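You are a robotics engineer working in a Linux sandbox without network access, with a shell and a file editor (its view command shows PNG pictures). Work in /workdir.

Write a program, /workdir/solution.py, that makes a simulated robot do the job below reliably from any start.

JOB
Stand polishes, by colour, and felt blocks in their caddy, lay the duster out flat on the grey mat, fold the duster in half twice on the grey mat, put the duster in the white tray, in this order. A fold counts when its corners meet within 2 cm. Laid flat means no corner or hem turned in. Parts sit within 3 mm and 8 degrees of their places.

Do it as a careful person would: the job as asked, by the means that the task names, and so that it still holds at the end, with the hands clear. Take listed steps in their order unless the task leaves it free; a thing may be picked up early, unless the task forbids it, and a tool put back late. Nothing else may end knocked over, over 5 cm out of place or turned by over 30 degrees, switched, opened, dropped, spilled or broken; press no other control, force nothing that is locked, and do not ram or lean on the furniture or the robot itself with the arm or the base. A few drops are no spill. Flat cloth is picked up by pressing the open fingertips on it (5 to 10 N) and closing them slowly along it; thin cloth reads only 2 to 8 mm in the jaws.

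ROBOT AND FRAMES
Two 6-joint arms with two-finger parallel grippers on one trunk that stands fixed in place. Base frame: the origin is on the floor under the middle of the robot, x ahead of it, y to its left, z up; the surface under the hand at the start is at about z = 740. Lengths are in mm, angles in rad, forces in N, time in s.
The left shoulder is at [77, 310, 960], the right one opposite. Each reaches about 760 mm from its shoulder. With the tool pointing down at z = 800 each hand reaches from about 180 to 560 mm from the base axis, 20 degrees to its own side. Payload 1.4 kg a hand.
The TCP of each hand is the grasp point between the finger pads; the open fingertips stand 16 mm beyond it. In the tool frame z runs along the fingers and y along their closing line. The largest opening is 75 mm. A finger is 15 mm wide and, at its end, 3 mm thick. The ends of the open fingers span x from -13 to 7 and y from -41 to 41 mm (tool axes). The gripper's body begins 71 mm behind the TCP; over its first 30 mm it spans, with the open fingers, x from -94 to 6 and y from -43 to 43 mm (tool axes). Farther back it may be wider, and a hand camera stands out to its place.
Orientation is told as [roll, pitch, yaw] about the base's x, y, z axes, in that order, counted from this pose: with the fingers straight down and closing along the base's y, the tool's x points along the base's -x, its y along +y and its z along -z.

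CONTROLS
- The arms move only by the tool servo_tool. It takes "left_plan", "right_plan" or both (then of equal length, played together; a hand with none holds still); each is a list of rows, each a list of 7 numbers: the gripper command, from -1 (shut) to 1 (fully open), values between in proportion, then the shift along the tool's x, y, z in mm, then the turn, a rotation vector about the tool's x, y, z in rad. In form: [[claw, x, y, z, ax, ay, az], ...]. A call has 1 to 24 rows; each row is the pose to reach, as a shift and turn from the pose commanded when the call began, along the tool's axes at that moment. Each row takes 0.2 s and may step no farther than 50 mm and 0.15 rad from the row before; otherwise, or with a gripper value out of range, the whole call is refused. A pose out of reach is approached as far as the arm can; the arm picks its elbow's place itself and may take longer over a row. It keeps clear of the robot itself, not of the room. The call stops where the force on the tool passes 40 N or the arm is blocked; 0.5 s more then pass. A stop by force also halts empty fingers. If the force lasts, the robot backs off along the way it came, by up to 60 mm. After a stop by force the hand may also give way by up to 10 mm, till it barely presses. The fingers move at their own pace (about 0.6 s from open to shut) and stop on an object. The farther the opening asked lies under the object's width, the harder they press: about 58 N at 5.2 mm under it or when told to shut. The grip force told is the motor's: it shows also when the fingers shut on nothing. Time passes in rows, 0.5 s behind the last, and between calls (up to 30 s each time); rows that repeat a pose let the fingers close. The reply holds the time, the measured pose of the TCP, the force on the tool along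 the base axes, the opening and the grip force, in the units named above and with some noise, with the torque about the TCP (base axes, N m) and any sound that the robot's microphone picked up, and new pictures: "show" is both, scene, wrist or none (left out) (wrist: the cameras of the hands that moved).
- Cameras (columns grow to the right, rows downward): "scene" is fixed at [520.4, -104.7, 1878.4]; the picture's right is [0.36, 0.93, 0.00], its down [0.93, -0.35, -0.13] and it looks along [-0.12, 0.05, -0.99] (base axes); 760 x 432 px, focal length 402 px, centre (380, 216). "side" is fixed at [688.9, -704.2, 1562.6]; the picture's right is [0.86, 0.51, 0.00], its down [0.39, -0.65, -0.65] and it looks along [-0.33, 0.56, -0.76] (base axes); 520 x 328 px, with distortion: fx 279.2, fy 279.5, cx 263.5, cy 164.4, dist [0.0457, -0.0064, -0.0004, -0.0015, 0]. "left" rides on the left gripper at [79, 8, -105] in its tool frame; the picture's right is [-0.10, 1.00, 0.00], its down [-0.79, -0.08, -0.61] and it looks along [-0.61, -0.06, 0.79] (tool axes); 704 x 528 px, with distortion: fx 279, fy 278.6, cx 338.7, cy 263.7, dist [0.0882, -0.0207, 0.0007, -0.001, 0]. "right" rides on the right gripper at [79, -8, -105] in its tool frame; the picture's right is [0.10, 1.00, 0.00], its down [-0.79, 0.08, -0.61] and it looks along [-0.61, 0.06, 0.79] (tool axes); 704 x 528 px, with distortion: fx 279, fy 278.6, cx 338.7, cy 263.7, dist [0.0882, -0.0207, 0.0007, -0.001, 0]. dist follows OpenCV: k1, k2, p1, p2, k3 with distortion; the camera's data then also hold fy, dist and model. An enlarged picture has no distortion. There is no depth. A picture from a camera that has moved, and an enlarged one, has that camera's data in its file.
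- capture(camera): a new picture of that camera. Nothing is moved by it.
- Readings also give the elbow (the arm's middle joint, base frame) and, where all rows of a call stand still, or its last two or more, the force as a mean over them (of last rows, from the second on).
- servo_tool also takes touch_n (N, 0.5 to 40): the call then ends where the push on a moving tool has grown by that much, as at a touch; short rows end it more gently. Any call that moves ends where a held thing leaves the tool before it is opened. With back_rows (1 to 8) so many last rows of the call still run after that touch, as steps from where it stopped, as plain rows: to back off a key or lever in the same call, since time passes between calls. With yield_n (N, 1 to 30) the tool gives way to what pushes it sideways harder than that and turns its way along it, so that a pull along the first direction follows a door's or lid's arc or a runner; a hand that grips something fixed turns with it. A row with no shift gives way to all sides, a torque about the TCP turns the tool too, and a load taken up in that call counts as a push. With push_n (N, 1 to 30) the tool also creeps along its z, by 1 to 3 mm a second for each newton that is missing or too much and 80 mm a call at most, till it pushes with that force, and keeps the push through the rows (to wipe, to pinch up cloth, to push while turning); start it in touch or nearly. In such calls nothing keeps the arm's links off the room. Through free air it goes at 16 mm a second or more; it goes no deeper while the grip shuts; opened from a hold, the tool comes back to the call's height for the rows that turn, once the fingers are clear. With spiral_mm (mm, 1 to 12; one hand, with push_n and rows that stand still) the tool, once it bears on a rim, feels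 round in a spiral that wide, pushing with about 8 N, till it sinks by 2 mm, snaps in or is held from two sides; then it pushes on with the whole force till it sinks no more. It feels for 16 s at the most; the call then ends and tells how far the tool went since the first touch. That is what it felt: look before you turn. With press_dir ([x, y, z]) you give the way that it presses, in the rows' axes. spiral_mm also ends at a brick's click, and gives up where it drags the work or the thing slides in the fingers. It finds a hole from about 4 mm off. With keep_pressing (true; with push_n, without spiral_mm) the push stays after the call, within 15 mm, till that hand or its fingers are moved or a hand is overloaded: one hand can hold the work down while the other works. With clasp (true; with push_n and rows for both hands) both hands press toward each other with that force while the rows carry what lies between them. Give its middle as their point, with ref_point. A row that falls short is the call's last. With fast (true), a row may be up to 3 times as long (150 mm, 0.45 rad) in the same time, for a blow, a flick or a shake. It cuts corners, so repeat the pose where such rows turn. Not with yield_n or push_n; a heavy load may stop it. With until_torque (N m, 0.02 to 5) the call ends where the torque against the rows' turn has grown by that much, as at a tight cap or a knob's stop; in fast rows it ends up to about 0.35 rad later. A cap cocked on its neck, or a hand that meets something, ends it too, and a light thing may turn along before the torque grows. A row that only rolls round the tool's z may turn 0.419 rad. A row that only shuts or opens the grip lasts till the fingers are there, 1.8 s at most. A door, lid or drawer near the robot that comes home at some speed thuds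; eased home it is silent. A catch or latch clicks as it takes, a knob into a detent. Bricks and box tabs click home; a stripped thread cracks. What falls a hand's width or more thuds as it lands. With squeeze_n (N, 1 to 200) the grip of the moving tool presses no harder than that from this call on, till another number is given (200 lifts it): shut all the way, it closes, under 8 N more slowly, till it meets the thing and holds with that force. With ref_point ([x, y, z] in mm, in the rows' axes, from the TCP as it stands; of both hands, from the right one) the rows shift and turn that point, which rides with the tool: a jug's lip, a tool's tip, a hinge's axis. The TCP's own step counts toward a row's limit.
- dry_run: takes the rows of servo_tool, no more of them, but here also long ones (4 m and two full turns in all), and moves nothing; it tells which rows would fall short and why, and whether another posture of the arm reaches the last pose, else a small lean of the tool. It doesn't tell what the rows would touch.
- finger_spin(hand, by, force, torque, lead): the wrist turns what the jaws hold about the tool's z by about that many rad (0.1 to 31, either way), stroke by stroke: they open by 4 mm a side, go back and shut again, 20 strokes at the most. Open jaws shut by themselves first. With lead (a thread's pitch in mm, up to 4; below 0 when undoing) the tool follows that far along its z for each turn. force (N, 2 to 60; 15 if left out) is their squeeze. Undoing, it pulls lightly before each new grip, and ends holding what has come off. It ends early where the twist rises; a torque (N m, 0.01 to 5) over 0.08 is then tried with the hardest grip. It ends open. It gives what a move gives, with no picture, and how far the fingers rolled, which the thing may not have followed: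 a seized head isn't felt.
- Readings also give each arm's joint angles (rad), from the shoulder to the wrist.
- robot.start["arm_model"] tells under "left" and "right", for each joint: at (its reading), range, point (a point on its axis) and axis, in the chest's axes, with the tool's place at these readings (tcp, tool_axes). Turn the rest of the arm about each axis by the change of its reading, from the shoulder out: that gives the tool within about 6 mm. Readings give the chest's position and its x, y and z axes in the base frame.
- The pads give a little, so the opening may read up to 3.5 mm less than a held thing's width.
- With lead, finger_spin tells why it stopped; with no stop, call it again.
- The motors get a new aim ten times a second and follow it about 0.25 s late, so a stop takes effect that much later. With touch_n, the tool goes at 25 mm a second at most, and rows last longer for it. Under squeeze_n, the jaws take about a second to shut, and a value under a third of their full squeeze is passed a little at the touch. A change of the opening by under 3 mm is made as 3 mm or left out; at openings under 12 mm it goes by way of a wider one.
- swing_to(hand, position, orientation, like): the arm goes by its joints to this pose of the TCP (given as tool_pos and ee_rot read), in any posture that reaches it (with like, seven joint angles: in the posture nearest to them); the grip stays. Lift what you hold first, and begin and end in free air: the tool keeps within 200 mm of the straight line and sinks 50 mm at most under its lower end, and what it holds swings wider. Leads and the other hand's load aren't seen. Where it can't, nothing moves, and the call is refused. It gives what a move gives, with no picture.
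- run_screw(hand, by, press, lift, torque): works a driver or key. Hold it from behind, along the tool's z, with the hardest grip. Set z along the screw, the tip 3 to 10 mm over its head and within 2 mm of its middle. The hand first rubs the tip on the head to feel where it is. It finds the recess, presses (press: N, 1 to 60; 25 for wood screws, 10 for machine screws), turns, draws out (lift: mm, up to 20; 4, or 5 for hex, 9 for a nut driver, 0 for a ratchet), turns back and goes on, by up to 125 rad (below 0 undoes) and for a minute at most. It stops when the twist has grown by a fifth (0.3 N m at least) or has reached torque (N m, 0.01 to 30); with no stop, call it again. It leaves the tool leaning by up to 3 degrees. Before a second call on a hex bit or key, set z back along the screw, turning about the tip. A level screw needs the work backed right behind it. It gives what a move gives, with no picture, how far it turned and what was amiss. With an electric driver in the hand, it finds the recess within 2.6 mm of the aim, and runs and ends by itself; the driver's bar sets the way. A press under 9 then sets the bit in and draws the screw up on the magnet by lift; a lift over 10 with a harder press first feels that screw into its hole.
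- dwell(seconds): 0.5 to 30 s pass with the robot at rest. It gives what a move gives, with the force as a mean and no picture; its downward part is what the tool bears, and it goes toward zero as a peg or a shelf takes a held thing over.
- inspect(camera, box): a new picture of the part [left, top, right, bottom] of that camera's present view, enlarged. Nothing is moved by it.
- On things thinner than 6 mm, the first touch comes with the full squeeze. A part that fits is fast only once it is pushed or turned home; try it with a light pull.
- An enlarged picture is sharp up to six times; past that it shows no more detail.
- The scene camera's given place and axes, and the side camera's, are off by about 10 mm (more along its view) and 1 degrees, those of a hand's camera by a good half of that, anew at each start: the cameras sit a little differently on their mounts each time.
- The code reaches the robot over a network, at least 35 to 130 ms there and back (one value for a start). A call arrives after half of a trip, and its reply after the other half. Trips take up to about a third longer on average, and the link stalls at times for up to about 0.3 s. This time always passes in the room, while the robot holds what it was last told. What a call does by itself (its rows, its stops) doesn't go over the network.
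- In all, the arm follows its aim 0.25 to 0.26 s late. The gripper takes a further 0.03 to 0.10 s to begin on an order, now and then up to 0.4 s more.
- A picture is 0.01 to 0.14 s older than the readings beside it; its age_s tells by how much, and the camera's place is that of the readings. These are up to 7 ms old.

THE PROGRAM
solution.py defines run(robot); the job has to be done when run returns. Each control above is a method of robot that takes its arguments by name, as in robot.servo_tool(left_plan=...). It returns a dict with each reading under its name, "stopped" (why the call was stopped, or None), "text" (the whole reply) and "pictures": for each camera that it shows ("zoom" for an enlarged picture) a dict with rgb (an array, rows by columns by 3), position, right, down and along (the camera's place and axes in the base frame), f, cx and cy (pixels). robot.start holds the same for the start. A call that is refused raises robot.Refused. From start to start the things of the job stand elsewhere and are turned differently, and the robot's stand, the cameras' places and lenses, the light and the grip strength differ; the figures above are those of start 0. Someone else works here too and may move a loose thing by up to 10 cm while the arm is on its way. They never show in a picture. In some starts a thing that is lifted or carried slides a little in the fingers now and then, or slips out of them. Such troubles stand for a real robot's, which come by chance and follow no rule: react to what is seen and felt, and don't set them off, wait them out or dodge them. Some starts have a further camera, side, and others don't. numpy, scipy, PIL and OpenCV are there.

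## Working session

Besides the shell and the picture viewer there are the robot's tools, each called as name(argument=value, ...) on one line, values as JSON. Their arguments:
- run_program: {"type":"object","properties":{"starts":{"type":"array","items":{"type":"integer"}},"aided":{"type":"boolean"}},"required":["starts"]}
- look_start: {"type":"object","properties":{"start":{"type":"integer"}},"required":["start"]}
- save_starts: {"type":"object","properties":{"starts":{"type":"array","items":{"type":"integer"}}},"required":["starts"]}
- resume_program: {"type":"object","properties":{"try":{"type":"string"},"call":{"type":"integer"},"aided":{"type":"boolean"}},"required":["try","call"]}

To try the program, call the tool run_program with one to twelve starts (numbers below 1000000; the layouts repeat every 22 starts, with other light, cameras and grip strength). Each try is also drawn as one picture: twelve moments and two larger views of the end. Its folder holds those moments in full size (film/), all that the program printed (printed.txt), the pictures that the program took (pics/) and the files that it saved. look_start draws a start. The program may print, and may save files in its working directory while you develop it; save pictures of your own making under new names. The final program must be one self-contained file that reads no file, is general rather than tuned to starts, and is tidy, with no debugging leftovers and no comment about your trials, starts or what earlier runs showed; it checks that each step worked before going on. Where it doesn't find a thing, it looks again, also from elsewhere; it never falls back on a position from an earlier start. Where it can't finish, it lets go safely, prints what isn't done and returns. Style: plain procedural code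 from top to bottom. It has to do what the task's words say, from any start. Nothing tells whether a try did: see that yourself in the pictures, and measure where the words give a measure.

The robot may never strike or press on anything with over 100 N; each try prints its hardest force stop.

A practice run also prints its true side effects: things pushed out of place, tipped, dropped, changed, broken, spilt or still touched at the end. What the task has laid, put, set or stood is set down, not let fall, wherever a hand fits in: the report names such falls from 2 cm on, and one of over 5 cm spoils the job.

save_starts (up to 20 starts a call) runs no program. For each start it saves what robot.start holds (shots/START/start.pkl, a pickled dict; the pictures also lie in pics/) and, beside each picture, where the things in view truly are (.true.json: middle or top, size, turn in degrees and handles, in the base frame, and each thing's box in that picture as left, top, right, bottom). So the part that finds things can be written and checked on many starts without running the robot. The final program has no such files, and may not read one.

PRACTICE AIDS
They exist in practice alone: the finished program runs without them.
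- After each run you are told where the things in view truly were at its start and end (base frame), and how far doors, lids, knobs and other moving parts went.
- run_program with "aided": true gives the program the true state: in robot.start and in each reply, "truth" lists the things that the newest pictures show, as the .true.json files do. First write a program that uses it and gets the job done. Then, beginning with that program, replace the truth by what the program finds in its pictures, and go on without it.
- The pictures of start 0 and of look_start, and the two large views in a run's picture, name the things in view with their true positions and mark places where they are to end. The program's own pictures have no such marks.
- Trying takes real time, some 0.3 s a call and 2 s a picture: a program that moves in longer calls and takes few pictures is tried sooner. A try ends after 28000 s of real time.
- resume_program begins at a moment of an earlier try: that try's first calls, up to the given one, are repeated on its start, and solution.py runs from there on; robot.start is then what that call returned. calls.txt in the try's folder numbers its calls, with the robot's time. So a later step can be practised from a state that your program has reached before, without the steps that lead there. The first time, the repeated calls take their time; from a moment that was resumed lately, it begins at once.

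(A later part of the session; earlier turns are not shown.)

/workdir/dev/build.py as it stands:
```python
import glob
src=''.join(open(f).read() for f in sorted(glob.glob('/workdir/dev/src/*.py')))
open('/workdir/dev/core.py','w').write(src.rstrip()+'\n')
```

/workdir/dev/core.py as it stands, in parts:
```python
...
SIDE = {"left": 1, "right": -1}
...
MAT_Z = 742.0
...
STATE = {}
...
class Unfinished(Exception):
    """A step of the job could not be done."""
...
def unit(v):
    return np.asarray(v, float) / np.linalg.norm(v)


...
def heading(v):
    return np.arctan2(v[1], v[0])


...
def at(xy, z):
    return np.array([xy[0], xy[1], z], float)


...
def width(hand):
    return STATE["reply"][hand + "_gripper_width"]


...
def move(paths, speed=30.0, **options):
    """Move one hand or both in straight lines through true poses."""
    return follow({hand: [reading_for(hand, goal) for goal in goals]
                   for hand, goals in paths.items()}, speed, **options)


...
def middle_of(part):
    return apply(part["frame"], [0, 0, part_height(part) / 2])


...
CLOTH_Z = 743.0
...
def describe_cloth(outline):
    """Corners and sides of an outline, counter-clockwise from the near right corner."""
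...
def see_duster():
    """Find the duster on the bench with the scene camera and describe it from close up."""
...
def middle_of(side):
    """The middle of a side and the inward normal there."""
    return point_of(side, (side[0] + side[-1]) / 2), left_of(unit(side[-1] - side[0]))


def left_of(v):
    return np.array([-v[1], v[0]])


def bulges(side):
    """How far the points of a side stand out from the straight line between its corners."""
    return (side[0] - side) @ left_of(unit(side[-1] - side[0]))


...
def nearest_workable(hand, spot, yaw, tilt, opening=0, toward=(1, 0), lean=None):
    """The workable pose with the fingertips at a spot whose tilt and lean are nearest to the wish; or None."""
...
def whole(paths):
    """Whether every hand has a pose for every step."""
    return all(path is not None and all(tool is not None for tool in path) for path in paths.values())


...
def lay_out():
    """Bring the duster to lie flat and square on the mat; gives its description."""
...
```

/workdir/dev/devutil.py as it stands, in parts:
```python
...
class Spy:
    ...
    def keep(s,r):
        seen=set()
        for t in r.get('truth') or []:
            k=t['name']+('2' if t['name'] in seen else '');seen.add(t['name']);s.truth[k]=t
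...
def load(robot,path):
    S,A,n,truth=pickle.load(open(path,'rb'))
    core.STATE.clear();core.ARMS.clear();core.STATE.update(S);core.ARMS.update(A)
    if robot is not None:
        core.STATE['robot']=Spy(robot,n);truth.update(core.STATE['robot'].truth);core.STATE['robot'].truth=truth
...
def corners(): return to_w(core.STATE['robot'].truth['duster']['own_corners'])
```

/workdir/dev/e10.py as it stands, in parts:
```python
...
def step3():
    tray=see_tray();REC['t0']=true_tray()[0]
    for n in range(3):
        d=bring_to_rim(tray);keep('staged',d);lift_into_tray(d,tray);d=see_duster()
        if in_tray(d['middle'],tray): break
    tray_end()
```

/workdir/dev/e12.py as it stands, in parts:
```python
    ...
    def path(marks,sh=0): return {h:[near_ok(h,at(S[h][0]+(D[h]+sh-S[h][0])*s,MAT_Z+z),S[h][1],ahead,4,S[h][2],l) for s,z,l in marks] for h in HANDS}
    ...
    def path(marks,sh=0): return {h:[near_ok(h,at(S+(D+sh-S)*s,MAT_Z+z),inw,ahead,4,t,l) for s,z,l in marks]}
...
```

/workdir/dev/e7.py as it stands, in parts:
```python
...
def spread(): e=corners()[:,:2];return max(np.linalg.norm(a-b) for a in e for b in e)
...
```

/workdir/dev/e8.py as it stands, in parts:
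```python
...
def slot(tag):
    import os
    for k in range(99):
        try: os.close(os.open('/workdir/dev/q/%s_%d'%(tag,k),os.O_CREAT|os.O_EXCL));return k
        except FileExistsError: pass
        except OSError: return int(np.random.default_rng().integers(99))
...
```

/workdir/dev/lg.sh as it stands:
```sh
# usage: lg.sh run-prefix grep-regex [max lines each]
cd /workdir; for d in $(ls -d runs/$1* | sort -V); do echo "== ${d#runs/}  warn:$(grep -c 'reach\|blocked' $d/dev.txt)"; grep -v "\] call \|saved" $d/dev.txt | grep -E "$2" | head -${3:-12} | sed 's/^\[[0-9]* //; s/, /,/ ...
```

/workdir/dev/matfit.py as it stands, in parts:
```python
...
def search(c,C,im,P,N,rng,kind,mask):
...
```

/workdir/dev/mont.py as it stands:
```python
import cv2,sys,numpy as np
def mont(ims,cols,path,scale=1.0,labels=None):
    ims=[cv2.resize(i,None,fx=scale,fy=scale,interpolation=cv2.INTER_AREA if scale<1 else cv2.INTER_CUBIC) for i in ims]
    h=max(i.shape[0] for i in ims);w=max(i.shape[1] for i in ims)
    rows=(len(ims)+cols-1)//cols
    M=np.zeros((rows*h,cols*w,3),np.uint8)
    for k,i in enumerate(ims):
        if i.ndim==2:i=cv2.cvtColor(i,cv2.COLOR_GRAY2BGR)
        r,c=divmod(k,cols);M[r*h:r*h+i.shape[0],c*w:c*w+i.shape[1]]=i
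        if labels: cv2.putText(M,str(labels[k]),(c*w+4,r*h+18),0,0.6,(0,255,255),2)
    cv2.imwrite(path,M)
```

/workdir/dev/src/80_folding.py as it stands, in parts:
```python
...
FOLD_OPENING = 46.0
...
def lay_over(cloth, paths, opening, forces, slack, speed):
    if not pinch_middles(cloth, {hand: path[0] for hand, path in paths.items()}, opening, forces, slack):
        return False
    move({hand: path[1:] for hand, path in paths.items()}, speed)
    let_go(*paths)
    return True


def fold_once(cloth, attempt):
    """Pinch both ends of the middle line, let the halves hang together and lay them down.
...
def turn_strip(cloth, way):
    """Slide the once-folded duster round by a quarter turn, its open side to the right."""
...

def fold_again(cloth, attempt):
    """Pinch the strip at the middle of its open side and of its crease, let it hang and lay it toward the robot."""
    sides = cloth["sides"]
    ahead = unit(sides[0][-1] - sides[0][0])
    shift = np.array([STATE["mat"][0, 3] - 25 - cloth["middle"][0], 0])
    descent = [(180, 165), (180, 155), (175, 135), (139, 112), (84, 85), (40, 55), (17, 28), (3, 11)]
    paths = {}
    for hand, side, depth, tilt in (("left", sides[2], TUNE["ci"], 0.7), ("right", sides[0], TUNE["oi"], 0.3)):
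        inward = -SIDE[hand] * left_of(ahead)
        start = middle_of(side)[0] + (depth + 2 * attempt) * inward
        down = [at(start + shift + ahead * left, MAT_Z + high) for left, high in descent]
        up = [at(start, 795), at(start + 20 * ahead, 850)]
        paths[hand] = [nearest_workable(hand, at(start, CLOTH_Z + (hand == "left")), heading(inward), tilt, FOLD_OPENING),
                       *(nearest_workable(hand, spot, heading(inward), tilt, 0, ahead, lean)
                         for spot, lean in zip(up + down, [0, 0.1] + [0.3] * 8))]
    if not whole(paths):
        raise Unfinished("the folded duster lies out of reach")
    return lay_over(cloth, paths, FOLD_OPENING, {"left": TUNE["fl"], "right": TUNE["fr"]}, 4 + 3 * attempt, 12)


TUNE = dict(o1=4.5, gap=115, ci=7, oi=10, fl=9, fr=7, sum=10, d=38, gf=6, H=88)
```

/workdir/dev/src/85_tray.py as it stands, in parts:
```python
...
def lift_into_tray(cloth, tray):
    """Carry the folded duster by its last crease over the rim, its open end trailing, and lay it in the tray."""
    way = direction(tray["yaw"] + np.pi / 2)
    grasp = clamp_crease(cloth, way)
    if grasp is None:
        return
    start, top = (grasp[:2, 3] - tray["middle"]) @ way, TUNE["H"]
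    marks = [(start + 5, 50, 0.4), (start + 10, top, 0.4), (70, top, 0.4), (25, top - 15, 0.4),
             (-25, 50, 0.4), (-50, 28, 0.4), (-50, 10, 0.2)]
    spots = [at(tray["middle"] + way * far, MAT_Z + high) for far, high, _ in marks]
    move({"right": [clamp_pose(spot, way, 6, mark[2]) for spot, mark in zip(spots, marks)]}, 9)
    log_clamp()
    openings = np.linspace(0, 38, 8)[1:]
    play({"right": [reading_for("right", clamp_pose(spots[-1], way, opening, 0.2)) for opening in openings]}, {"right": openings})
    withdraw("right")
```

```bash
cd /workdir/dev; python3 - <<'P'
import inspect,e13
for n in ('step1','step3','plan2','spots2','tray_end','tb','keep'):
    print(inspect.getsource(getattr(e13,n)))
import core
print([n for n in dir(core) if n.startswith('log')])
for n in dir(core):
    if n.startswith('log_') and n!='log_colours': print(inspect.getsource(getattr(core,n)))
P
cat src/40_camera.py; grep -n "log" src/5* src/6* | grep -v "log_colours\|logs\|np.log" | head -30
```

```text
def step1():
    for n in range(4):
        d=lay_out();keep('laid',d);way=fold_once(d,n)
        if way: break
    else: raise Unfinished('no pinch 1')
    d=see_duster();e=corners()[:,:2];log('F1',way,I([e[0]-e[3],e[1]-e[2]]));keep('fold1',d)
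    turn_strip(d,way);d=see_duster();keep('turned',d)

def step3():
    tray=see_tray();REC['t0']=true_tray()[0]
    for n in range(3):
        d=bring_to_rim(tray);keep('staged',d);lift_into_tray(d,tray);d=see_duster()
        if in_tray(d['middle'],tray): break
    tray_end()

def plan2(cloth,r2=0,l2=0,share=1,ci=7,oi=10,op=44,opl=44,tl=.7,tr=.3,**k):
    sides=cloth['sides'];ahead=unit(sides[0][-1]-sides[0][0]);hem,crease=(sides[0][0]+sides[0][-1])/2,(sides[2][0]+sides[2][-1])/2;G={};S={}
    for hand,side,mark,depth,tilt,o in (('left',sides[2],(1-share)*hem+share*crease+l2*ahead,ci,tl,opl),('right',sides[0],hem+r2*ahead,oi,tr,op)):
        inward=-SIDE[hand]*left_of(ahead);S[hand]=(point_of(side,mark)+depth*inward,inward,tilt)
        G[hand]=nearest_workable(hand,at(S[hand][0],CLOTH_Z+(hand=='left')),heading(inward),tilt,o)
    return G,S,ahead

def spots2(S,ahead,shift,marks,pull=0):
    return {h:[nearest_workable(h,at(s+shift+ahead*a-inw*pull,MAT_Z+z),heading(inw),t,0,ahead,l) for a,z,l in marks] for h,(s,inw,t) in S.items()}

def tray_end():
    d=see_duster();e=corners();t2=true_tray();R=rot(UP*(t2[1]+np.pi/2))[:2,:2];o=(d['outline']-t2[0])@R
    log('TR max %.1f'%spread(),I((e-e.mean(0))[IX,:2]@R),'z',I(e[IX,2]-744),'box',I([o.min(0),o.max(0)]),'moved',I(t2[0]-REC['t0']));keep('tray',d)

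def tb(): STATE['robot'].capture(camera='scene');return corners()

def keep(name,d):
    REC[name]=dict(view=d['view'],outline=d['outline'],c=d['corners'],true=corners(),m=STATE['mat'][:2,3]);pickle.dump(REC,open('rec.pkl','wb'));pic(name,d);save(name)

['log', 'log_before', 'log_clamp', 'log_cloth', 'log_colours', 'log_hang', 'log_pinch', 'log_press', 'log_scoop', 'log_slide', 'log_stroke', 'log_taken']
def log_before(tools):
    pass

def log_clamp():
    e=tb()[IX];w=direction(true_tray()[1]+np.pi/2);log('CL',I((e-e.mean(0))[:,:2]@np.array([w,left_of(w)]).T),'max %.0f'%spread(),width('right'))

def log_cloth(d,steps):
    c=d['corners'];log('L',steps[-1:],'A %.3f'%(d['area']/9e4),I(np.linalg.norm(c-np.roll(c,-1,0),axis=1)),I(bluntness(d)),I(d['middle']-STATE['mat'][:2,3]),STATE['robot'].truth['duster']['lies_open'])
    if steps: pic('L'+steps[-1],d,240,STATE['mat'][:2,3] if steps[-1]!='lift' else d['middle']);save('lay%d'%len(steps))

def log_hang():
    e=tb();w=direction(true_tray()[1]+np.pi/2);log('at',I((e-e.mean(0))[IX,:2]@np.array([w,left_of(w)]).T),'max %.0f'%spread(),width('right'))
    if REC.get('pics'): zs('t','right',170)

def log_pinch(tools): log('W',[(h[0],width(h)) for h in tools])

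def log_press(tools): REC['tip']={h:(apply(where(h),[7,0,16])-apply(T,[7,0,16]))[:2] for h,T in tools.items()}

def log_scoop(T): log('scoop',I(where('right')[:3,3]-T[:3,3]),width('right'))

def log_slide(turn,shift): log('SL',round(turn,2),I(shift),'max %.1f'%spread())

def log_stroke(paths): REC.setdefault('lag',[]).append(max(np.linalg.norm(where(h)[:2,3]-p[-1][:2,3]) for h,p in paths.items()))

def log_taken(cloth,taken):
    e=tb();t={h:apply(where(h),[7,0,16]) for h in taken};tr={}
    for h in taken:
        y=where(h)[:2,1];l=(e[:,:2]-t[h][:2]);k=np.argsort(np.abs(l@left_of(y)))
        tr[h]=sorted(I(l[k[:2]]@y))[::-1] if cloth['area']>7e4 else I(l[IX]@y) if h=='right' else ''
    log('TK',width('left'),*[(h[0],I(x),width(h),tr[h]) for h,x in taken.items()])

# ---------------------------------------------------------------- pictures

def camera_pose(picture):
    axes = np.array([picture["right"], picture["down"], picture["along"]]).T
    return pose(squared_up(axes), picture["position"])


def project(view, points, camera=None):
    """Pixels of points in a view."""
    camera = view["pose"] if camera is None else camera
    local = (np.asarray(points, float) - camera[:3, 3]) @ camera[:3, :3]
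    depth = np.maximum(local[..., 2], 1e-3)
    x, y = local[..., 0] / depth, local[..., 1] / depth
    if view.get("dist") is not None:
        k1, k2, p1, p2, k3 = view["dist"]
        r = np.minimum(x * x + y * y, 3.0)
        gain = 1 + r * (k1 + r * (k2 + r * k3))
        x, y = (x * gain + 2 * p1 * x * y + p2 * (r + 2 * x * x),
                y * gain + p1 * (r + 2 * y * y) + 2 * p2 * x * y)
    pixels = np.stack([view["cx"] + view["f"] * x, view["cy"] + view.get("fy", view["f"]) * y], -1)
    return np.clip(pixels, -1e4, 1e4)


def inside(view, pixels, margin=3):
    rows, columns = view["rgb"].shape[:2]
    return ((pixels >= margin) & (pixels < [columns - 1 - margin, rows - 1 - margin])).all(-1)


def sample(image, pixels):
    return map_coordinates(image, [pixels[..., 1], pixels[..., 0]], order=1, mode="nearest")


def log_colours(view, blur=0.7):
    return np.log(gaussian_filter(view["rgb"].astype(np.float32), (blur, blur, 0)) + 4)


def greenness(logs):
    return logs[..., 1] - 0.3 * logs[..., 0] - 0.7 * logs[..., 2]


def plan_grid(low, high, z, step):
    """Points of a level rectangle; rows run along x, columns along y."""
    x, y = np.meshgrid(np.arange(low[0], high[0], step), np.arange(low[1], high[1], step), indexing="ij")
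    return np.stack([x, y, np.full_like(x, z, dtype=float)], -1)


def from_above(view, image, points):
    """A view's image redrawn on a grid of points, and where the view holds them."""
    pixels = project(view, points).astype(np.float32)
    plan = cv2.remap(image, pixels[..., 0], pixels[..., 1], cv2.INTER_LINEAR, borderMode=cv2.BORDER_REPLICATE)
    return plan, inside(view, pixels, 1)


def scene_view(low=None, high=None, top=MAT_Z):
    """A picture from the scene camera, enlarged to a rectangle of the bench if one is given."""
    if low is None:
        picture = STATE["robot"].capture(camera="scene")["pictures"]["scene"]
    else:
        whole = STATE["scene"]
        pixels = project(whole, list(itertools.product((low[0], high[0]), (low[1], high[1]), (BENCH_Z, top))))
        size = np.array(whole["rgb"].shape[1::-1])
        first = np.clip(np.floor(pixels.min(0)), 0, size - 24)
        last = np.clip(np.ceil(pixels.max(0)), first + 24, size)
        picture = STATE["robot"].inspect(camera="scene", box=[int(v) for v in (*first, *last)])["pictures"]["zoom"]
    return dict(picture, pose=STATE["scene"]["pose"])


def hand_view(hand):
    """A picture from a hand's camera, with the camera's calibrated pose."""
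    picture = STATE["robot"].capture(camera=hand)["pictures"][hand]
    q = read_joints(hand)
    return dict(picture, pose=true_pose(hand, q) @ ARMS[hand]["mount"], joints=q, hand=hand)


def clear_of_gripper(view, pixels):
    """Which pixels of a view lie in the picture and off the hand's own outline."""
    free = inside(view, pixels, 5)
    if "hand" in view:
        half = width(view["hand"]) / 2
        mask = np.zeros(view["rgb"].shape[:2], np.uint8)
        fingers = [[(x, s * (half + y), z) for x, y, z in FINGER_HULL] for s in (1, -1)]
        for hull in [*fingers, PALM_HULL]:
            outline = project(view, hull, ARMS[view["hand"]]["mount"])
            cv2.fillConvexPoly(mask, cv2.convexHull(np.round(outline).astype(np.int32)), 1)
        mask[int(project(view, PALM_HULL, ARMS[view["hand"]]["mount"])[:, 1].max()):] = 1
        free[free] = mask[pixels[free][:, 1].astype(int), pixels[free][:, 0].astype(int)] == 0
    return free


def find_edges(view, image, points, along, toward, reach, ridge=False):
    """Seek, across each piece of a projected line, the strongest rise (or ridge).

    A rise counts in the direction toward. Returns the points that could be
    sought, the pixels found, the normals in the picture and the strengths.
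    """
    pixels = project(view, points)
    keep = clear_of_gripper(view, pixels)
    points, pixels = points[keep], pixels[keep]
    tangent = project(view, points + along[keep]) - pixels
    tangent /= np.linalg.norm(tangent, axis=1, keepdims=True) + 1e-9
    normal = np.c_[-tangent[:, 1], tangent[:, 0]]
    normal *= np.sign((normal * (project(view, points + toward[keep]) - pixels)).sum(1))[:, None]
    offsets = np.arange(-reach - 2.5, reach + 2.6, 0.5)
    line = pixels[:, None] + offsets[None, :, None] * normal[:, None]
    profile = np.mean([sample(image, line + k * tangent[:, None]) for k in (-2.5, -1.2, 0, 1.2, 2.5)], axis=0)
    if ridge:
        before, after = profile[:, :-10], profile[:, 10:]
        response = profile[:, 5:-5] - 0.5 * np.maximum(before, after) - 0.25 * (before + after)
    else:
        response = profile[:, 8:-2] - profile[:, 2:-8]
    best = response[:, 1:-1].argmax(1) + 1
    a, b, c = (response[np.arange(len(best)), best + k] for k in (-1, 0, 1))
    offset = offsets[5:-5][best] + 0.25 * np.clip((a - c) / np.minimum(a - 2 * b + c, -1e-9), -1, 1)
    return points, pixels + offset[:, None] * normal, normal, b


def robust_fit(residuals, start, prior, scale):
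    """Gauss-Newton fit of a step vector; prior is its expected size about zero."""
    step = np.array(start, float)
    for _ in range(4):
        miss = residuals(step)
        nudges = np.diag(prior * 1e-3)
        jacobian = np.stack([(residuals(step + n) - miss) / n.sum() for n in nudges], 1)
        weights = 1 / (scale * (1 + (miss / scale) ** 2)) ** 2
        hessian = jacobian.T @ (jacobian * weights[:, None]) + np.diag(prior ** -2.0)
        step -= np.linalg.solve(hessian, jacobian.T @ (weights * miss) + step / prior ** 2)
    return step, residuals(step), hessian


def fit_camera(view, seek, stages, prior):
    """Refit a view's pose to lines of known place; gives the misses and the fit's firmness."""
    start, step = view["pose"], np.zeros(6)
    for reach, scale in stages:
        points, found, normals = seek(reach)
        step, miss, hessian = robust_fit(
            lambda s: ((project(view, points, nudged(start, s)) - found) * normals).sum(1), step, prior, scale)
        view["pose"] = nudged(start, step)
    return miss, hessian


def strong(findings):
    """Join results of find_edges, each with its least strength."""
    kept = [[part[found[3] > least] for part in found[:3]] for found, least in findings]
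    return [np.concatenate(parts) for parts in zip(*kept)]


src/64_parts_handling.py:57:        log_fit("take", part, frame, met)
src/64_parts_handling.py:81:    log([log_fit("held", {"kind": kind, "frame": frame}, *fit) for fit in fits] and "")
src/64_parts_handling.py:128:        log_fit("caddy", {"kind": "caddy", "frame": caddy}, frame, met)
src/64_parts_handling.py:135:        log_aim(plan, hold, caddy)
src/64_parts_handling.py:137:        log("probe %.1f" % (where("left")[2, 3] - tools[3][2, 3]), STATE["reply"]["left_force"])
src/64_parts_handling.py:140:            log_aim(plan, hold, caddy)
src/64_parts_handling.py:184:        log("survey", filled, ["%s%s %.2f" % (p["kind"], "" if stands(p["frame"]) else " LYING", p["met"]) for p in loose])
```

```bash
cd /workdir/dev; python3 - <<'P'
s=open('src/80_folding.py').read()
a=s.index('def fold_again');b=s.index('TUNE = dict')
new='''def fold_again(cloth, attempt):
    """Pinch the strip at the middle of its open side and of its crease, let it hang and lay it toward the robot.

    The way down is shallow, so that the hanging ends trail and are drawn out straight.
    """
    sides, middle = cloth["sides"], STATE["mat"][:2, 3]
    ahead = unit(sides[0][-1] - sides[0][0])
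    shift = np.array([middle[0] - 130 - cloth["middle"][0], max(0, middle[1] - 65 - cloth["middle"][1])])
    descent = [(300, 168), (300, 150), (150, 120), (80, 95), (35, 60), (10, 30), (0, 11)]
    for stretch in (1.0, 0.9, 0.8):
        paths = {}
        for hand, side, depth, tilt in (("left", sides[2], TUNE["ci"], 0.7), ("right", sides[0], TUNE["oi"], 0.3)):
            inward = -SIDE[hand] * left_of(ahead)
            start = middle_of(side)[0] + (depth + 2 * attempt) * inward + TUNE["o2"] * ahead
            down = [at(start + shift + ahead * stretch * left, MAT_Z + high) for left, high in descent]
            up = [at(start, 795), at(start + 20 * ahead, 850)]
            paths[hand] = [nearest_workable(hand, at(start, CLOTH_Z + (hand == "left")), heading(inward), tilt, FOLD_OPENING),
                           *(nearest_workable(hand, spot, heading(inward), tilt, 0, ahead, lean)
                             for spot, lean in zip(up + down, [0, 0.1, 0.2] + [TUNE["l2"]] * 6))]
        if whole(paths):
            return lay_over(cloth, paths, FOLD_OPENING, {"left": TUNE["fl"], "right": TUNE["fr"]}, 4 + 4 * attempt, 16)
    raise Unfinished("the folded duster lies out of reach")


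'''
s=s[:a]+new+'TUNE = dict(o1=4.5, gap=115, ci=5, oi=16, o2=0, l2=0.55, fl=9, fr=7, d=34, gf=6, H=88)\n'
s=s.replace('''    move({hand: path[1:] for hand, path in paths.items()}, speed)
''','''    move({hand: path[1:] for hand, path in paths.items()}, speed)
    log_down()
''')
open('src/80_folding.py','w').write(s)
s=open('src/85_tray.py').read()
s=s.replace("(-25, 50, 0.4), (-50, 28, 0.4), (-50, 10, 0.2)","(-20, 50, 0.4), (-40, 28, 0.4), (-40, 10, 0.2)")
open('src/85_tray.py','w').write(s)
P
python3 build.py
cat > e14.py <<'P'
from e13 import *
def log_down(): REC['Wd']=(width('left'),width('right'))
core.log_down=log_down
def log_cloth(d,steps):
    REC['nlay']=steps[:];REC['layA']=d['area']/9e4
core.log_cloth=log_cloth
def log_pinch(tools): pass
core.log_pinch=log_pinch
def step1():
    for n in range(4):
        d=lay_out();log('LAY',''.join(s[0] for s in REC['nlay']),'%.3f'%REC['layA'],STATE['robot'].truth['duster']['lies_open']);keep('laid',d);way=fold_once(d,n)
        if way: break
    else: raise Unfinished('no pinch 1')
    d=see_duster();e=corners()[:,:2];keep('fold1',d)
    turn_strip(d,way);d=see_duster();keep('turned',d)
def step2():
    for n in range(3):
        d=see_duster();c0=corners()[IX][:,:2];ax=unit(d['sides'][0][-1]-d['sides'][0][0]);A=np.array([ax,left_of(ax)]).T;REC['A']=A
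        if n==0: log('TB0',I(np.array([c0[1]-c0[0],c0[3]-c0[2]])@A),'mid',I(bulges(d['sides'][0])[len(d['sides'][0])//2]),I(bulges(d['sides'][2])[len(d['sides'][2])//2]))
        if fold_again(d,n): break
    else: raise Unfinished('no pinch 2')
    d=see_duster();e=corners()[IX][:,:2];log('F2',I((e-e.mean(0))@A),'W',REC['Wd'],'max %.0f'%spread());keep('fold2',d)
P
cat > ../solution.py <<'P'
import sys,os; sys.path.insert(0,'/workdir/dev')
from e14 import *
@guarded
def run(robot):
    k=slot('r116');TUNE['ci']=[3.5,6][k%2];LIMIT[0]=800
    cal(robot);log('ci',TUNE['ci']);step1();step2();step3()
P
python3 -c "
import e14;from e14 import *
import pickle
load(None,'/workdir/runs/114_start5/turned.pkl');R=pickle.load(open('/workdir/runs/114_start5/rec.pkl','rb'))
d=dict(describe_cloth(R['turned']['outline']),view=R['turned']['view'])
core.lay_over=lambda c,p,*a:print({h:[np.round(T[:3,3]).tolist() for T in v] for h,v in p.items()})
fold_again(d,0)
"
```

```text
{'left': [[420.0, 138.0, 761.0], [420.0, 138.0, 812.0], [438.0, 137.0, 867.0], [597.0, 157.0, 926.0], [593.0, 158.0, 906.0], [443.0, 165.0, 876.0], [373.0, 168.0, 851.0], [328.0, 170.0, 816.0], [304.0, 171.0, 787.0], [296.0, 172.0, 768.0]], 'right': [[411.0, 10.0, 760.0], [411.0, 10.0, 812.0], [429.0, 10.0, 867.0], [583.0, 30.0, 924.0], [583.0, 30.0, 906.0], [433.0, 37.0, 876.0], [363.0, 40.0, 851.0], [319.0, 42.0, 816.0], [295.0, 44.0, 787.0], [287.0, 44.0, 769.0]]}
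```

run_program(starts=[1,2,4,5,9,11,12,13,15,17], aided=true)

```text
start 1: the program ran to its end; ended at 449 s after 243 calls; force stops 0; side effects: none; picture: runs/116_start1/film.png
truly, at the start (base frame, mm): polish caddy middle [568.0, 323.0, 757.0], turned -109.0 degrees; coarse polish middle [425.0, 316.0, 786.0], turned 13.0 degrees; medium polish middle [385.0, 208.0, 786.0], turned 0.0 degrees; fine polish middle [366.0, 272.0, 786.0], turned -140.0 degrees; felt block middle [437.0, 439.0, 772.0], turned -112.0 degrees; felt block middle [294.0, 265.0, 772.0], turned 75.0 degrees; duster middle [391.0, -354.0, 740.0], its own corners [[244.0, -189.0, 735.0], [239.0, -490.0, 716.0], [530.0, -512.0, 741.0], [546.0, -211.0, 745.0]], 100% lying open; grey mat top [475.0, -30.0, 742.0], turned -90.0 degrees; white tray top [661.0, -379.0, 744.0], turned -86.0 degrees; tray middle [661.0, -379.0, 752.0], turned -86.0 degrees
truly, at the end (base frame, mm): polish caddy middle [568.0, 323.0, 757.0], turned -109.0 degrees; coarse polish middle [425.0, 316.0, 786.0], turned 13.0 degrees; medium polish middle [385.0, 208.0, 786.0], turned 0.0 degrees; fine polish middle [366.0, 272.0, 786.0], turned -140.0 degrees; felt block middle [437.0, 439.0, 772.0], turned -112.0 degrees; felt block middle [294.0, 265.0, 772.0], turned 75.0 degrees; duster middle [657.0, -365.0, 750.0], its own corners [[735.0, -288.0, 745.0], [712.0, -298.0, 752.0], [710.0, -280.0, 752.0], [723.0, -283.0, 753.0]], 28% lying open; grey mat top [475.0, -30.0, 742.0], turned -90.0 degrees; white tray top [661.0, -379.0, 744.0], turned -86.0 degrees

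start 2: the program ran to its end; ended at 623 s after 348 calls; force stops 0; side effects: none; picture: runs/116_start2/film.png
truly, at the start (base frame, mm): polish caddy middle [528.0, 469.0, 757.0], turned -79.0 degrees; coarse polish middle [329.0, 467.0, 786.0], turned -139.0 degrees; medium polish middle [348.0, 402.0, 786.0], turned 11.0 degrees; fine polish middle [424.0, 612.0, 786.0], turned 8.0 degrees; felt block middle [352.0, 632.0, 772.0], turned 163.0 degrees; felt block middle [259.0, 403.0, 772.0], turned 5.0 degrees; duster middle [345.0, -204.0, 741.0], its own corners [[193.0, -43.0, 736.0], [187.0, -345.0, 730.0], [488.0, -359.0, 741.0], [496.0, -57.0, 746.0]], 100% lying open; grey mat top [425.0, 120.0, 742.0], turned -90.0 degrees; white tray top [633.0, -188.0, 744.0], turned -73.0 degrees; tray middle [633.0, -188.0, 752.0], turned -73.0 degrees
truly, at the end (base frame, mm): polish caddy middle [528.0, 469.0, 757.0], turned -79.0 degrees; coarse polish middle [329.0, 467.0, 786.0], turned -139.0 degrees; medium polish middle [348.0, 402.0, 786.0], turned 11.0 degrees; fine polish middle [424.0, 612.0, 786.0], turned 8.0 degrees; felt block middle [352.0, 632.0, 772.0], turned 163.0 degrees; felt block middle [259.0, 403.0, 772.0], turned 5.0 degrees; duster middle [625.0, -165.0, 756.0], its own corners [[655.0, -82.0, 766.0], [696.0, -224.0, 747.0], [713.0, -246.0, 745.0], [691.0, -186.0, 745.0]], 25% lying open; grey mat top [425.0, 120.0, 742.0], turned -90.0 degrees; white tray top [633.0, -188.0, 744.0], turned -73.0 degrees

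start 4: the program ran to its end; ended at 425 s after 222 calls; force stops 0; side effects: none; picture: runs/116_start4/film.png
truly, at the start (base frame, mm): polish caddy middle [496.0, 389.0, 757.0], turned -81.0 degrees; coarse polish middle [300.0, 326.0, 786.0], turned 17.0 degrees; medium polish middle [386.0, 318.0, 786.0], turned -26.0 degrees; fine polish middle [346.0, 387.0, 786.0], turned 40.0 degrees; felt block middle [290.0, 466.0, 772.0], turned -96.0 degrees; felt block middle [268.0, 257.0, 772.0], turned 26.0 degrees; duster middle [347.0, -395.0, 741.0], its own corners [[200.0, -229.0, 741.0], [187.0, -530.0, 726.0], [485.0, -554.0, 741.0], [503.0, -253.0, 742.0]], 100% lying open; grey mat top [425.0, 20.0, 742.0], turned -90.0 degrees; white tray top [621.0, -333.0, 744.0], turned -93.0 degrees
truly, at the end (base frame, mm): polish caddy middle [496.0, 389.0, 757.0], turned -81.0 degrees; coarse polish middle [300.0, 326.0, 786.0], turned 17.0 degrees; medium polish middle [387.0, 325.0, 786.0], turned -28.0 degrees; fine polish middle [346.0, 387.0, 786.0], turned 40.0 degrees; felt block middle [290.0, 466.0, 772.0], turned -96.0 degrees; felt block middle [268.0, 257.0, 772.0], turned 26.0 degrees; duster middle [615.0, -325.0, 749.0], its own corners [[687.0, -243.0, 745.0], [677.0, -256.0, 750.0], [666.0, -240.0, 748.0], [677.0, -242.0, 747.0]], 27% lying open; grey mat top [425.0, 20.0, 742.0], turned -90.0 degrees; white tray top [621.0, -333.0, 744.0], turned -93.0 degrees

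start 5: the program ran to its end; ended at 479 s after 256 calls; force stops 0; side effects: none; picture: runs/116_start5/film.png
truly, at the start (base frame, mm): polish caddy middle [496.0, 501.0, 757.0], turned -97.0 degrees; coarse polish middle [398.0, 559.0, 786.0], turned 70.0 degrees; medium polish middle [373.0, 433.0, 786.0], turned 101.0 degrees; fine polish middle [336.0, 500.0, 786.0], turned -142.0 degrees; felt block middle [281.0, 608.0, 772.0], turned -58.0 degrees; felt block middle [265.0, 412.0, 772.0], turned -84.0 degrees; duster middle [357.0, -162.0, 741.0], its own corners [[203.0, -3.0, 741.0], [199.0, -304.0, 741.0], [503.0, -314.0, 741.0], [506.0, -14.0, 744.0]], 100% lying open; grey mat top [425.0, 170.0, 742.0], turned -90.0 degrees; white tray top [615.0, -155.0, 744.0], turned -88.0 degrees; tray middle [615.0, -155.0, 752.0], turned -88.0 degrees
truly, at the end (base frame, mm): polish caddy middle [496.0, 501.0, 757.0], turned -97.0 degrees; coarse polish middle [398.0, 559.0, 786.0], turned 70.0 degrees; medium polish middle [373.0, 434.0, 786.0], turned 101.0 degrees; fine polish middle [336.0, 500.0, 786.0], turned -142.0 degrees; felt block middle [281.0, 608.0, 772.0], turned -58.0 degrees; felt block middle [265.0, 412.0, 772.0], turned -84.0 degrees; duster middle [604.0, -163.0, 749.0], its own corners [[671.0, -82.0, 746.0], [651.0, -86.0, 750.0], [645.0, -71.0, 748.0], [660.0, -73.0, 748.0]], 28% lying open; grey mat top [425.0, 170.0, 742.0], turned -90.0 degrees; white tray top [615.0, -155.0, 744.0], turned -88.0 degrees

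start 9: the program ran to its end; ended at 442 s after 242 calls; force stops 0; side effects: none; picture: runs/116_start9/film.png
truly, at the start (base frame, mm): polish caddy middle [543.0, 451.0, 757.0], turned -108.0 degrees; coarse polish middle [373.0, 373.0, 786.0], turned -140.0 degrees; medium polish middle [405.0, 307.0, 786.0], turned -84.0 degrees; fine polish middle [308.0, 565.0, 786.0], turned -32.0 degrees; felt block middle [340.0, 494.0, 772.0], turned 58.0 degrees; felt block middle [278.0, 361.0, 772.0], turned 131.0 degrees; duster middle [349.0, -351.0, 741.0], its own corners [[188.0, -199.0, 735.0], [197.0, -501.0, 741.0], [501.0, -496.0, 741.0], [491.0, -195.0, 742.0]], 100% lying open; grey mat top [425.0, 70.0, 742.0], turned -90.0 degrees; white tray top [657.0, -248.0, 744.0], turned -89.0 degrees
truly, at the end (base frame, mm): polish caddy middle [543.0, 451.0, 757.0], turned -108.0 degrees; coarse polish middle [373.0, 373.0, 786.0], turned -140.0 degrees; medium polish middle [405.0, 307.0, 786.0], turned -84.0 degrees; fine polish middle [308.0, 565.0, 786.0], turned -32.0 degrees; felt block middle [340.0, 494.0, 772.0], turned 58.0 degrees; felt block middle [278.0, 361.0, 772.0], turned 131.0 degrees; duster middle [655.0, -235.0, 754.0], its own corners [[692.0, -146.0, 754.0], [727.0, -313.0, 745.0], [744.0, -293.0, 745.0], [708.0, -315.0, 746.0]], 25% lying open; grey mat top [425.0, 70.0, 742.0], turned -90.0 degrees; white tray top [657.0, -248.0, 744.0], turned -89.0 degrees

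start 11: the program ran to its end; ended at 674 s after 359 calls; force stops 0; side effects: none; picture: runs/116_start11/film.png
truly, at the start (base frame, mm): polish caddy middle [552.0, 415.0, 757.0], turned 69.0 degrees; coarse polish middle [384.0, 261.0, 786.0], turned 53.0 degrees; medium polish middle [501.0, 232.0, 786.0], turned 94.0 degrees; fine polish middle [396.0, 328.0, 786.0], turned -80.0 degrees; felt block middle [312.0, 366.0, 772.0], turned 100.0 degrees; felt block middle [329.0, 229.0, 772.0], turned 177.0 degrees; duster middle [390.0, -365.0, 740.0], its own corners [[238.0, -207.0, 728.0], [237.0, -509.0, 727.0], [537.0, -516.0, 741.0], [538.0, -214.0, 744.0]], 100% lying open; grey mat top [475.0, -30.0, 742.0], turned -90.0 degrees; white tray top [663.0, -352.0, 744.0], turned -90.0 degrees
truly, at the end (base frame, mm): polish caddy middle [552.0, 415.0, 757.0], turned 69.0 degrees; coarse polish middle [384.0, 261.0, 786.0], turned 53.0 degrees; medium polish middle [501.0, 232.0, 786.0], turned 94.0 degrees; fine polish middle [396.0, 328.0, 786.0], turned -80.0 degrees; felt block middle [312.0, 366.0, 772.0], turned 100.0 degrees; felt block middle [325.0, 232.0, 772.0], turned 176.0 degrees; duster middle [669.0, -325.0, 755.0], its own corners [[711.0, -191.0, 777.0], [660.0, -240.0, 757.0], [578.0, -317.0, 788.0], [608.0, -289.0, 757.0]], 37% lying open; grey mat top [475.0, -30.0, 742.0], turned -90.0 degrees; white tray top [700.0, -333.0, 744.0], turned -90.0 degrees

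start 12: the program ran to its end; ended at 448 s after 247 calls; force stops 0; side effects: none; picture: runs/116_start12/film.png
truly, at the start (base frame, mm): polish caddy middle [548.0, 407.0, 757.0], turned -71.0 degrees; coarse polish middle [391.0, 434.0, 786.0], turned -1.0 degrees; medium polish middle [425.0, 336.0, 786.0], turned -2.0 degrees; fine polish middle [349.0, 525.0, 786.0], turned 107.0 degrees; felt block middle [331.0, 448.0, 772.0], turned -45.0 degrees; felt block middle [317.0, 318.0, 772.0], turned -69.0 degrees; duster middle [405.0, -294.0, 741.0], its own corners [[261.0, -125.0, 741.0], [238.0, -426.0, 735.0], [540.0, -456.0, 741.0], [563.0, -155.0, 742.0]], 100% lying open; grey mat top [475.0, 70.0, 742.0], turned -90.0 degrees; white tray top [688.0, -273.0, 744.0], turned -81.0 degrees
truly, at the end (base frame, mm): polish caddy middle [548.0, 407.0, 757.0], turned -71.0 degrees; coarse polish middle [391.0, 434.0, 786.0], turned -1.0 degrees; medium polish middle [425.0, 336.0, 786.0], turned -2.0 degrees; fine polish middle [349.0, 525.0, 786.0], turned 107.0 degrees; felt block middle [331.0, 448.0, 772.0], turned -45.0 degrees; felt block middle [317.0, 318.0, 772.0], turned -69.0 degrees; duster middle [682.0, -259.0, 749.0], its own corners [[746.0, -172.0, 745.0], [739.0, -184.0, 749.0], [727.0, -167.0, 748.0], [726.0, -169.0, 746.0]], 27% lying open; grey mat top [475.0, 70.0, 742.0], turned -90.0 degrees; white tray top [688.0, -273.0, 744.0], turned -81.0 degrees

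start 13: the program ran to its end; ended at 658 s after 345 calls; force stops 0; side effects: none; picture: runs/116_start13/film.png
truly, at the start (base frame, mm): polish caddy middle [567.0, 471.0, 757.0], turned -22.0 degrees; coarse polish middle [391.0, 424.0, 786.0], turned -89.0 degrees; medium polish middle [312.0, 363.0, 786.0], turned 55.0 degrees; fine polish middle [367.0, 517.0, 786.0], turned 176.0 degrees; felt block middle [309.0, 620.0, 772.0], turned -163.0 degrees; felt block middle [398.0, 362.0, 772.0], turned -94.0 degrees; duster middle [399.0, -208.0, 741.0], its own corners [[242.0, -52.0, 737.0], [244.0, -354.0, 738.0], [547.0, -358.0, 741.0], [545.0, -56.0, 746.0]], 100% lying open; grey mat top [475.0, 120.0, 742.0], turned -90.0 degrees; white tray top [679.0, -205.0, 744.0], turned -79.0 degrees
truly, at the end (base frame, mm): polish caddy middle [567.0, 471.0, 757.0], turned -22.0 degrees; coarse polish middle [391.0, 424.0, 786.0], turned -89.0 degrees; medium polish middle [312.0, 363.0, 786.0], turned 55.0 degrees; fine polish middle [367.0, 517.0, 786.0], turned 176.0 degrees; felt block middle [309.0, 620.0, 772.0], turned -163.0 degrees; felt block middle [398.0, 362.0, 772.0], turned -94.0 degrees; duster middle [668.0, -199.0, 750.0], its own corners [[731.0, -107.0, 745.0], [715.0, -120.0, 750.0], [701.0, -107.0, 752.0], [709.0, -107.0, 751.0]], 27% lying open; grey mat top [475.0, 120.0, 742.0], turned -90.0 degrees; white tray top [679.0, -205.0, 744.0], turned -79.0 degrees

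start 15: the program ran to its end; ended at 756 s after 401 calls; force stops 0; side effects: none; picture: runs/116_start15/film.png
truly, at the start (base frame, mm): polish caddy middle [541.0, 361.0, 757.0], turned 87.0 degrees; coarse polish middle [432.0, 414.0, 786.0], turned -63.0 degrees; medium polish middle [353.0, 265.0, 786.0], turned 44.0 degrees; fine polish middle [367.0, 396.0, 786.0], turned 45.0 degrees; felt block middle [357.0, 524.0, 772.0], turned 155.0 degrees; felt block middle [280.0, 295.0, 772.0], turned 79.0 degrees; duster middle [352.0, -344.0, 741.0], its own corners [[195.0, -187.0, 740.0], [196.0, -489.0, 740.0], [500.0, -494.0, 741.0], [499.0, -192.0, 742.0]], 100% lying open; grey mat top [425.0, 20.0, 742.0], turned -90.0 degrees; white tray top [654.0, -319.0, 744.0], turned -93.0 degrees
truly, at the end (base frame, mm): polish caddy middle [541.0, 361.0, 757.0], turned 87.0 degrees; coarse polish middle [432.0, 414.0, 786.0], turned -63.0 degrees; medium polish middle [353.0, 265.0, 786.0], turned 44.0 degrees; fine polish middle [367.0, 396.0, 786.0], turned 45.0 degrees; felt block middle [357.0, 524.0, 772.0], turned 155.0 degrees; felt block middle [280.0, 295.0, 772.0], turned 79.0 degrees; duster middle [377.0, 20.0, 749.0], its own corners [[286.0, -146.0, 743.0], [543.0, 1.0, 743.0], [319.0, 191.0, 743.0], [294.0, -3.0, 743.0]], 59% lying open; grey mat top [425.0, 20.0, 742.0], turned -90.0 degrees; white tray top [654.0, -319.0, 744.0], turned -93.0 degrees

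start 17: the program ran to its end; ended at 504 s after 273 calls; force stops 0; side effects: none; picture: runs/116_start17/film.png
truly, at the start (base frame, mm): polish caddy middle [547.0, 505.0, 757.0], turned -78.0 degrees; coarse polish middle [371.0, 515.0, 786.0], turned 88.0 degrees; medium polish middle [374.0, 378.0, 786.0], turned -178.0 degrees; fine polish middle [378.0, 587.0, 786.0], turned -29.0 degrees; felt block middle [310.0, 519.0, 772.0], turned -108.0 degrees; felt block middle [445.0, 428.0, 772.0], turned -136.0 degrees; duster middle [393.0, -177.0, 740.0], its own corners [[241.0, -16.0, 735.0], [237.0, -318.0, 727.0], [537.0, -331.0, 741.0], [543.0, -30.0, 742.0]], 100% lying open; grey mat top [475.0, 170.0, 742.0], turned -90.0 degrees; white tray top [660.0, -178.0, 744.0], turned -83.0 degrees
truly, at the end (base frame, mm): polish caddy middle [547.0, 505.0, 757.0], turned -78.0 degrees; coarse polish middle [371.0, 515.0, 786.0], turned 88.0 degrees; medium polish middle [374.0, 378.0, 786.0], turned -178.0 degrees; fine polish middle [378.0, 587.0, 786.0], turned -29.0 degrees; felt block middle [310.0, 519.0, 772.0], turned -108.0 degrees; felt block middle [445.0, 428.0, 772.0], turned -136.0 degrees; duster middle [649.0, -143.0, 753.0], its own corners [[726.0, -68.0, 765.0], [715.0, -244.0, 748.0], [737.0, -239.0, 745.0], [751.0, -95.0, 746.0]], 35% lying open; grey mat top [475.0, 170.0, 742.0], turned -90.0 degrees; white tray top [660.0, -178.0, 744.0], turned -83.0 degrees
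```

```bash
cd /workdir/dev; sh lg.sh 116 . 22; python3 - <<'P'
import glob,re,cv2
from mont import *
fs=[f for r in sorted(glob.glob('/workdir/runs/116*'),key=lambda s:int(s.split('start')[1])) for f in sorted(glob.glob(r+'/s[0-9]*.png')) if re.search('turned|fold2|tray',f)]
mont([cv2.resize(cv2.imread(f),(200,200)) for f in fs],9,'/workdir/out/a.png',1,[f.split('/')[-2].split('start')[1]+' '+f.split('/')[-1][4:-4] for f in fs])
P
```

```text
== 116_start1  warn:0
101] ci 3.5
231] LAY ldpp 0.977 1.0
251] TK 2.1 ('r',[8,20],2.1,[134,-136]) ('l',[19,12],2.1,[131,-130])
306] TB0 [[-5,-6],[-5,-3]] mid 7 -6
327] TK 1.8 ('r',[4,19],3.9,[132,135,-134,-129])
354] F2 [[0,-2],[-7,-10],[8,6],[-1,5]] W (1.8,3.9) max 21
354] SL 1.69 [241,-150] max 21.3
382] SL 0.06 [241,-138] max 23.6
410] SL -0.01 [-4,9] max 23.3
428] CL [[1,-2],[-5,-12],[8,8],[-4,5]] max 24 7.8
438] CL [[4,-4],[-2,-15],[8,10],[-11,9]] max 26 7.8
449] TR max 26.2 [[4,-3],[-2,-15],[8,9],[-10,9]] z [9,1,8,8] box [[-64,-81],[93,83]] moved [0,0]
== 116_start2  warn:10
97] ci 6
275] LAY ldppp 0.974 1.0
297] TK 2.7 ('r',[26,3],2.3,[120,-150]) ('l',[11,48],2.7,[137,-96])
389] LAY ppp 0.973 1.0
409] TK 2.6 ('r',[27,22],2.5,[114,-128]) ('l',[9,22],2.6,[144,-121])
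464] TB0 [[-16,25],[-16,11]] mid 8 11
485] TK 2.3 ('r',[17,23],2.7,[128,140,-120,-107])
508] F2 [[8,-12],[-11,31],[4,-21],[-2,2]] W (2.3,2.7) max 53
508] SL 1.9 [218,-33] max 53.5
534] SL 0.49 [241,7] max 50.4
562] SL -0.13 [35,34] max 49.5
585] SL -0.05 [-6,-4] max 50.3
603] CL [[-16,0],[27,2],[-16,1],[5,-3]] max 44 2.2
612] CL [[-6,0],[105,1],[-57,0],[-42,0]] max 163 2.2
622] TR max 174.0 [[-2,-2],[108,2],[-66,-5],[-40,5]] z [1,22,1,3] box [[-84,-70],[91,84]] moved [0,0]
== 116_start4  warn:0
97] ci 6
167] LAY lp 0.979 1.0
187] TK 2.6 ('r',[8,17],2.6,[135,-134]) ('l',[21,9],2.6,[130,-131])
244] TB0 [[-5,-3],[-5,-3]] mid 6 -4
266] TK 1.7 ('r',[9,25],3.2,[131,136,-128,-122])
295] F2 [[0,0],[-5,-5],[8,7],[-4,-1]] W (1.7,3.2) max 17
295] SL 1.62 [279,-99] max 17.0
321] SL 0.01 [284,-94] max 18.4
350] SL 0.02 [-9,7] max 19.8
376] SL -0.0 [-3,4] max 20.5
404] CL [[0,-2],[-5,-9],[8,9],[-3,1]] max 22 3.2
414] CL [[4,0],[3,-10],[5,11],[-11,-1]] max 21 3.2
424] TR max 21.2 [[3,0],[3,-10],[5,11],[-11,-1]] z [3,1,4,6] box [[-85,-78],[91,98]] moved [0,0]
== 116_start5  warn:0
96] ci 3.5
232] LAY ldpp 0.985 1.0
254] TK 2.3 ('r',[8,21],2.3,[134,-135]) ('l',[22,13],2.3,[130,-130])
313] TB0 [[-3,-2],[-5,-1]] mid 6 -8
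332] TK 2.0 ('r',[8,12],3.1,[133,134,-137,-133])
360] F2 [[3,-2],[-6,-4],[10,7],[-6,0]] W (2.0,3.1) max 19
360] SL 1.66 [255,-34] max 19.4
387] SL 0.06 [255,-28] max 19.2
415] SL 0.04 [-13,7] max 19.2
442] SL -0.0 [-2,0] max 19.8
460] CL [[3,-2],[-5,-7],[7,9],[-5,1]] max 19 3.1
469] CL [[5,-3],[-4,-14],[8,11],[-9,6]] max 27 3.1
479] TR max 28.2 [[5,-3],[-4,-14],[7,11],[-8,6]] z [4,2,4,6] box [[-91,-79],[79,101]] moved [0,0]
== 116_start9  warn:1
96] ci 6
201] LAY ldp 0.980 1.0
220] TK 2.3 ('r',[10,23],2.3,[133,-134]) ('l',[21,18],2.3,[128,-131])
278] TB0 [[-5,-7],[-6,-1]] mid 7 -5
297] TK 2.1 ('r',[23,12],2.3,[117,124,-142,-131])
320] F2 [[-11,-4],[-18,-17],[27,17],[2,4]] W (2.1,2.3) max 57
320] SL 1.64 [290,-39] max 56.6
348] SL 0.35 [288,-11] max 55.7
377] SL 0.03 [43,24] max 49.0
403] SL 0.12 [2,3] max 55.0
422] CL [[0,23],[-11,20],[11,-33],[0,-9]] max 57 2.9
431] CL [[-45,23],[119,18],[-29,-31],[-45,-11]] max 166 2.9
442] TR max 170.6 [[-48,11],[121,24],[-27,-26],[-46,-8]] z [2,10,1,1] box [[-74,-86],[79,76]] moved [0,0]
== 116_start11  warn:1
100] ci 3.5
218] LAY ldpp 0.986 1.0
238] TK 2.7 ('r',[8,18],2.3,[134,-135]) ('l',[21,11],2.7,[128,-132])
295] TB0 [[-5,-6],[-5,-2]] mid 7 -6
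316] TK 1.7 ('r',[8,2],2.9,[134,137,-151,-133])
340] F2 [[-6,77],[-28,-75],[53,52],[-19,-54]] W (1.7,2.9) max 153
340] SL 1.75 [251,-127] max 153.2
369] SL 0.12 [235,-138] max 153.2
398] SL 0.18 [1,14] max 153.0
422] SL 0.03 [1,2] max 153.1
442] CL [[-29,72],[-2,-79],[32,65],[-1,-58]] max 154 0.0
452] SL 1.57 [2,2] max 154.2
484] SL -0.22 [24,24] max 151.5
510] SL -0.67 [-36,-13] max 153.1
540] SL -0.12 [1,0] max 153.4
560] CL [[-39,66],[7,-81],[23,69],[10,-53]] max 154 0.0
570] SL 1.43 [2,1] max 154.4
602] SL -0.07 [-18,17] max 140.2
629] SL 0.13 [8,3] max 143.0
653] CL [[-73,16],[60,-47],[-29,59],[42,-28]] max 147 2.1
663] CL [[-29,32],[69,-73],[-59,61],[19,-20]] max 185 2.1
674] TR max 183.2 [[-30,31],[68,-72],[-58,61],[19,-21]] z [13,33,44,13] box [[-84,-101],[140,120]] moved [37,19]
== 116_start12  warn:0
98] ci 6
214] LAY ldpp 0.974 1.0
233] TK 2.6 ('r',[9,20],2.6,[135,-135]) ('l',[19,10],2.6,[130,-131])
288] TB0 [[-4,-6],[-4,-1]] mid 6 -6
309] TK 4.1 ('r',[10,16],3.7,[132,137,-136,-127])
331] F2 [[3,7],[-6,-10],[6,4],[-3,-2]] W (4.1,3.3) max 19
331] SL 1.84 [248,-55] max 18.8
358] SL 0.06 [246,-45] max 19.6
384] SL 0.03 [-11,5] max 19.6
409] SL 0.0 [0,3] max 19.4
428] CL [[4,7],[-2,-11],[6,5],[-8,-1]] max 19 8.1
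437] CL [[5,8],[-1,-12],[7,6],[-11,-2]] max 20 8.5
448] TR max 20.8 [[5,8],[-1,-12],[7,6],[-12,-3]] z [2,1,4,5] box [[-70,-78],[96,79]] moved [0,0]
== 116_start13  warn:0
100] ci 6
261] LAY ldppp 0.948 0.99
282] TK 2.6 ('r',[4,18],2.6,[133,-135]) ('l',[19,4],2.6,[129,-132])
397] LAY pppp 0.953 0.99
417] TK 3.1 ('r',[4,17],2.3,[133,-136]) ('l',[21,28],3.1,[128,-112])
478] TB0 [[0,-4],[2,-3]] mid 3 -2
498] TK 1.8 ('r',[9,18],3.1,[133,133,-132,-129])
527] F2 [[1,6],[-7,-12],[9,8],[-2,-2]] W (1.8,3.1) max 26
527] SL 1.89 [236,-38] max 25.6
556] SL 0.06 [235,-30] max 27.3
584] SL 0.03 [-13,7] max 26.9
612] SL 0.01 [-2,2] max 27.5
637] CL [[0,6],[-3,-14],[8,10],[-5,-2]] max 27 8.1
646] CL [[4,4],[-1,-17],[6,12],[-10,1]] max 30 8.1
657] TR max 30.0 [[4,4],[0,-17],[6,12],[-10,1]] z [7,1,8,6] box [[-79,-71],[87,84]] moved [0,0]
== 116_start15  warn:3
96] ci 3.5
756] EXC '%.3f'%REC['layA'],STATE['robot'].truth['duster']['lies_open']);keep('laid',d);way=fold_once(d,n)|  File "/workdir/dev/core.py",line 1834,in lay_out|    raise Un
== 116_start17  warn:0
96] ci 3.5
227] LAY ldppp 0.969 1.0
248] TK 2.1 ('r',[10,20],2.1,[132,-136]) ('l',[12,24],2.1,[140,-121])
306] TB0 [[-13,22],[-15,-3]] mid 5 -3
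327] TK 2.0 ('r',[10,17],2.4,[132,145,-134,-112])
354] F2 [[13,9],[-16,5],[15,-7],[-12,-7]] W (2.0,2.4) max 34
354] SL 1.7 [228,-64] max 34.0
383] SL 0.1 [224,-54] max 33.6
410] SL -0.69 [20,33] max 32.8
438] SL -0.24 [-6,-5] max 33.1
465] SL -0.02 [1,3] max 33.5
484] CL [[4,-15],[2,14],[-10,-7],[4,8]] max 30 2.9
493] CL [[59,-27],[89,-5],[-77,8],[-72,24]] max 166 2.9
504] TR max 176.3 [[64,-27],[94,-5],[-78,5],[-80,27]] z [2,21,1,4] box [[-75,-100],[158,98]] moved [0,0]
```

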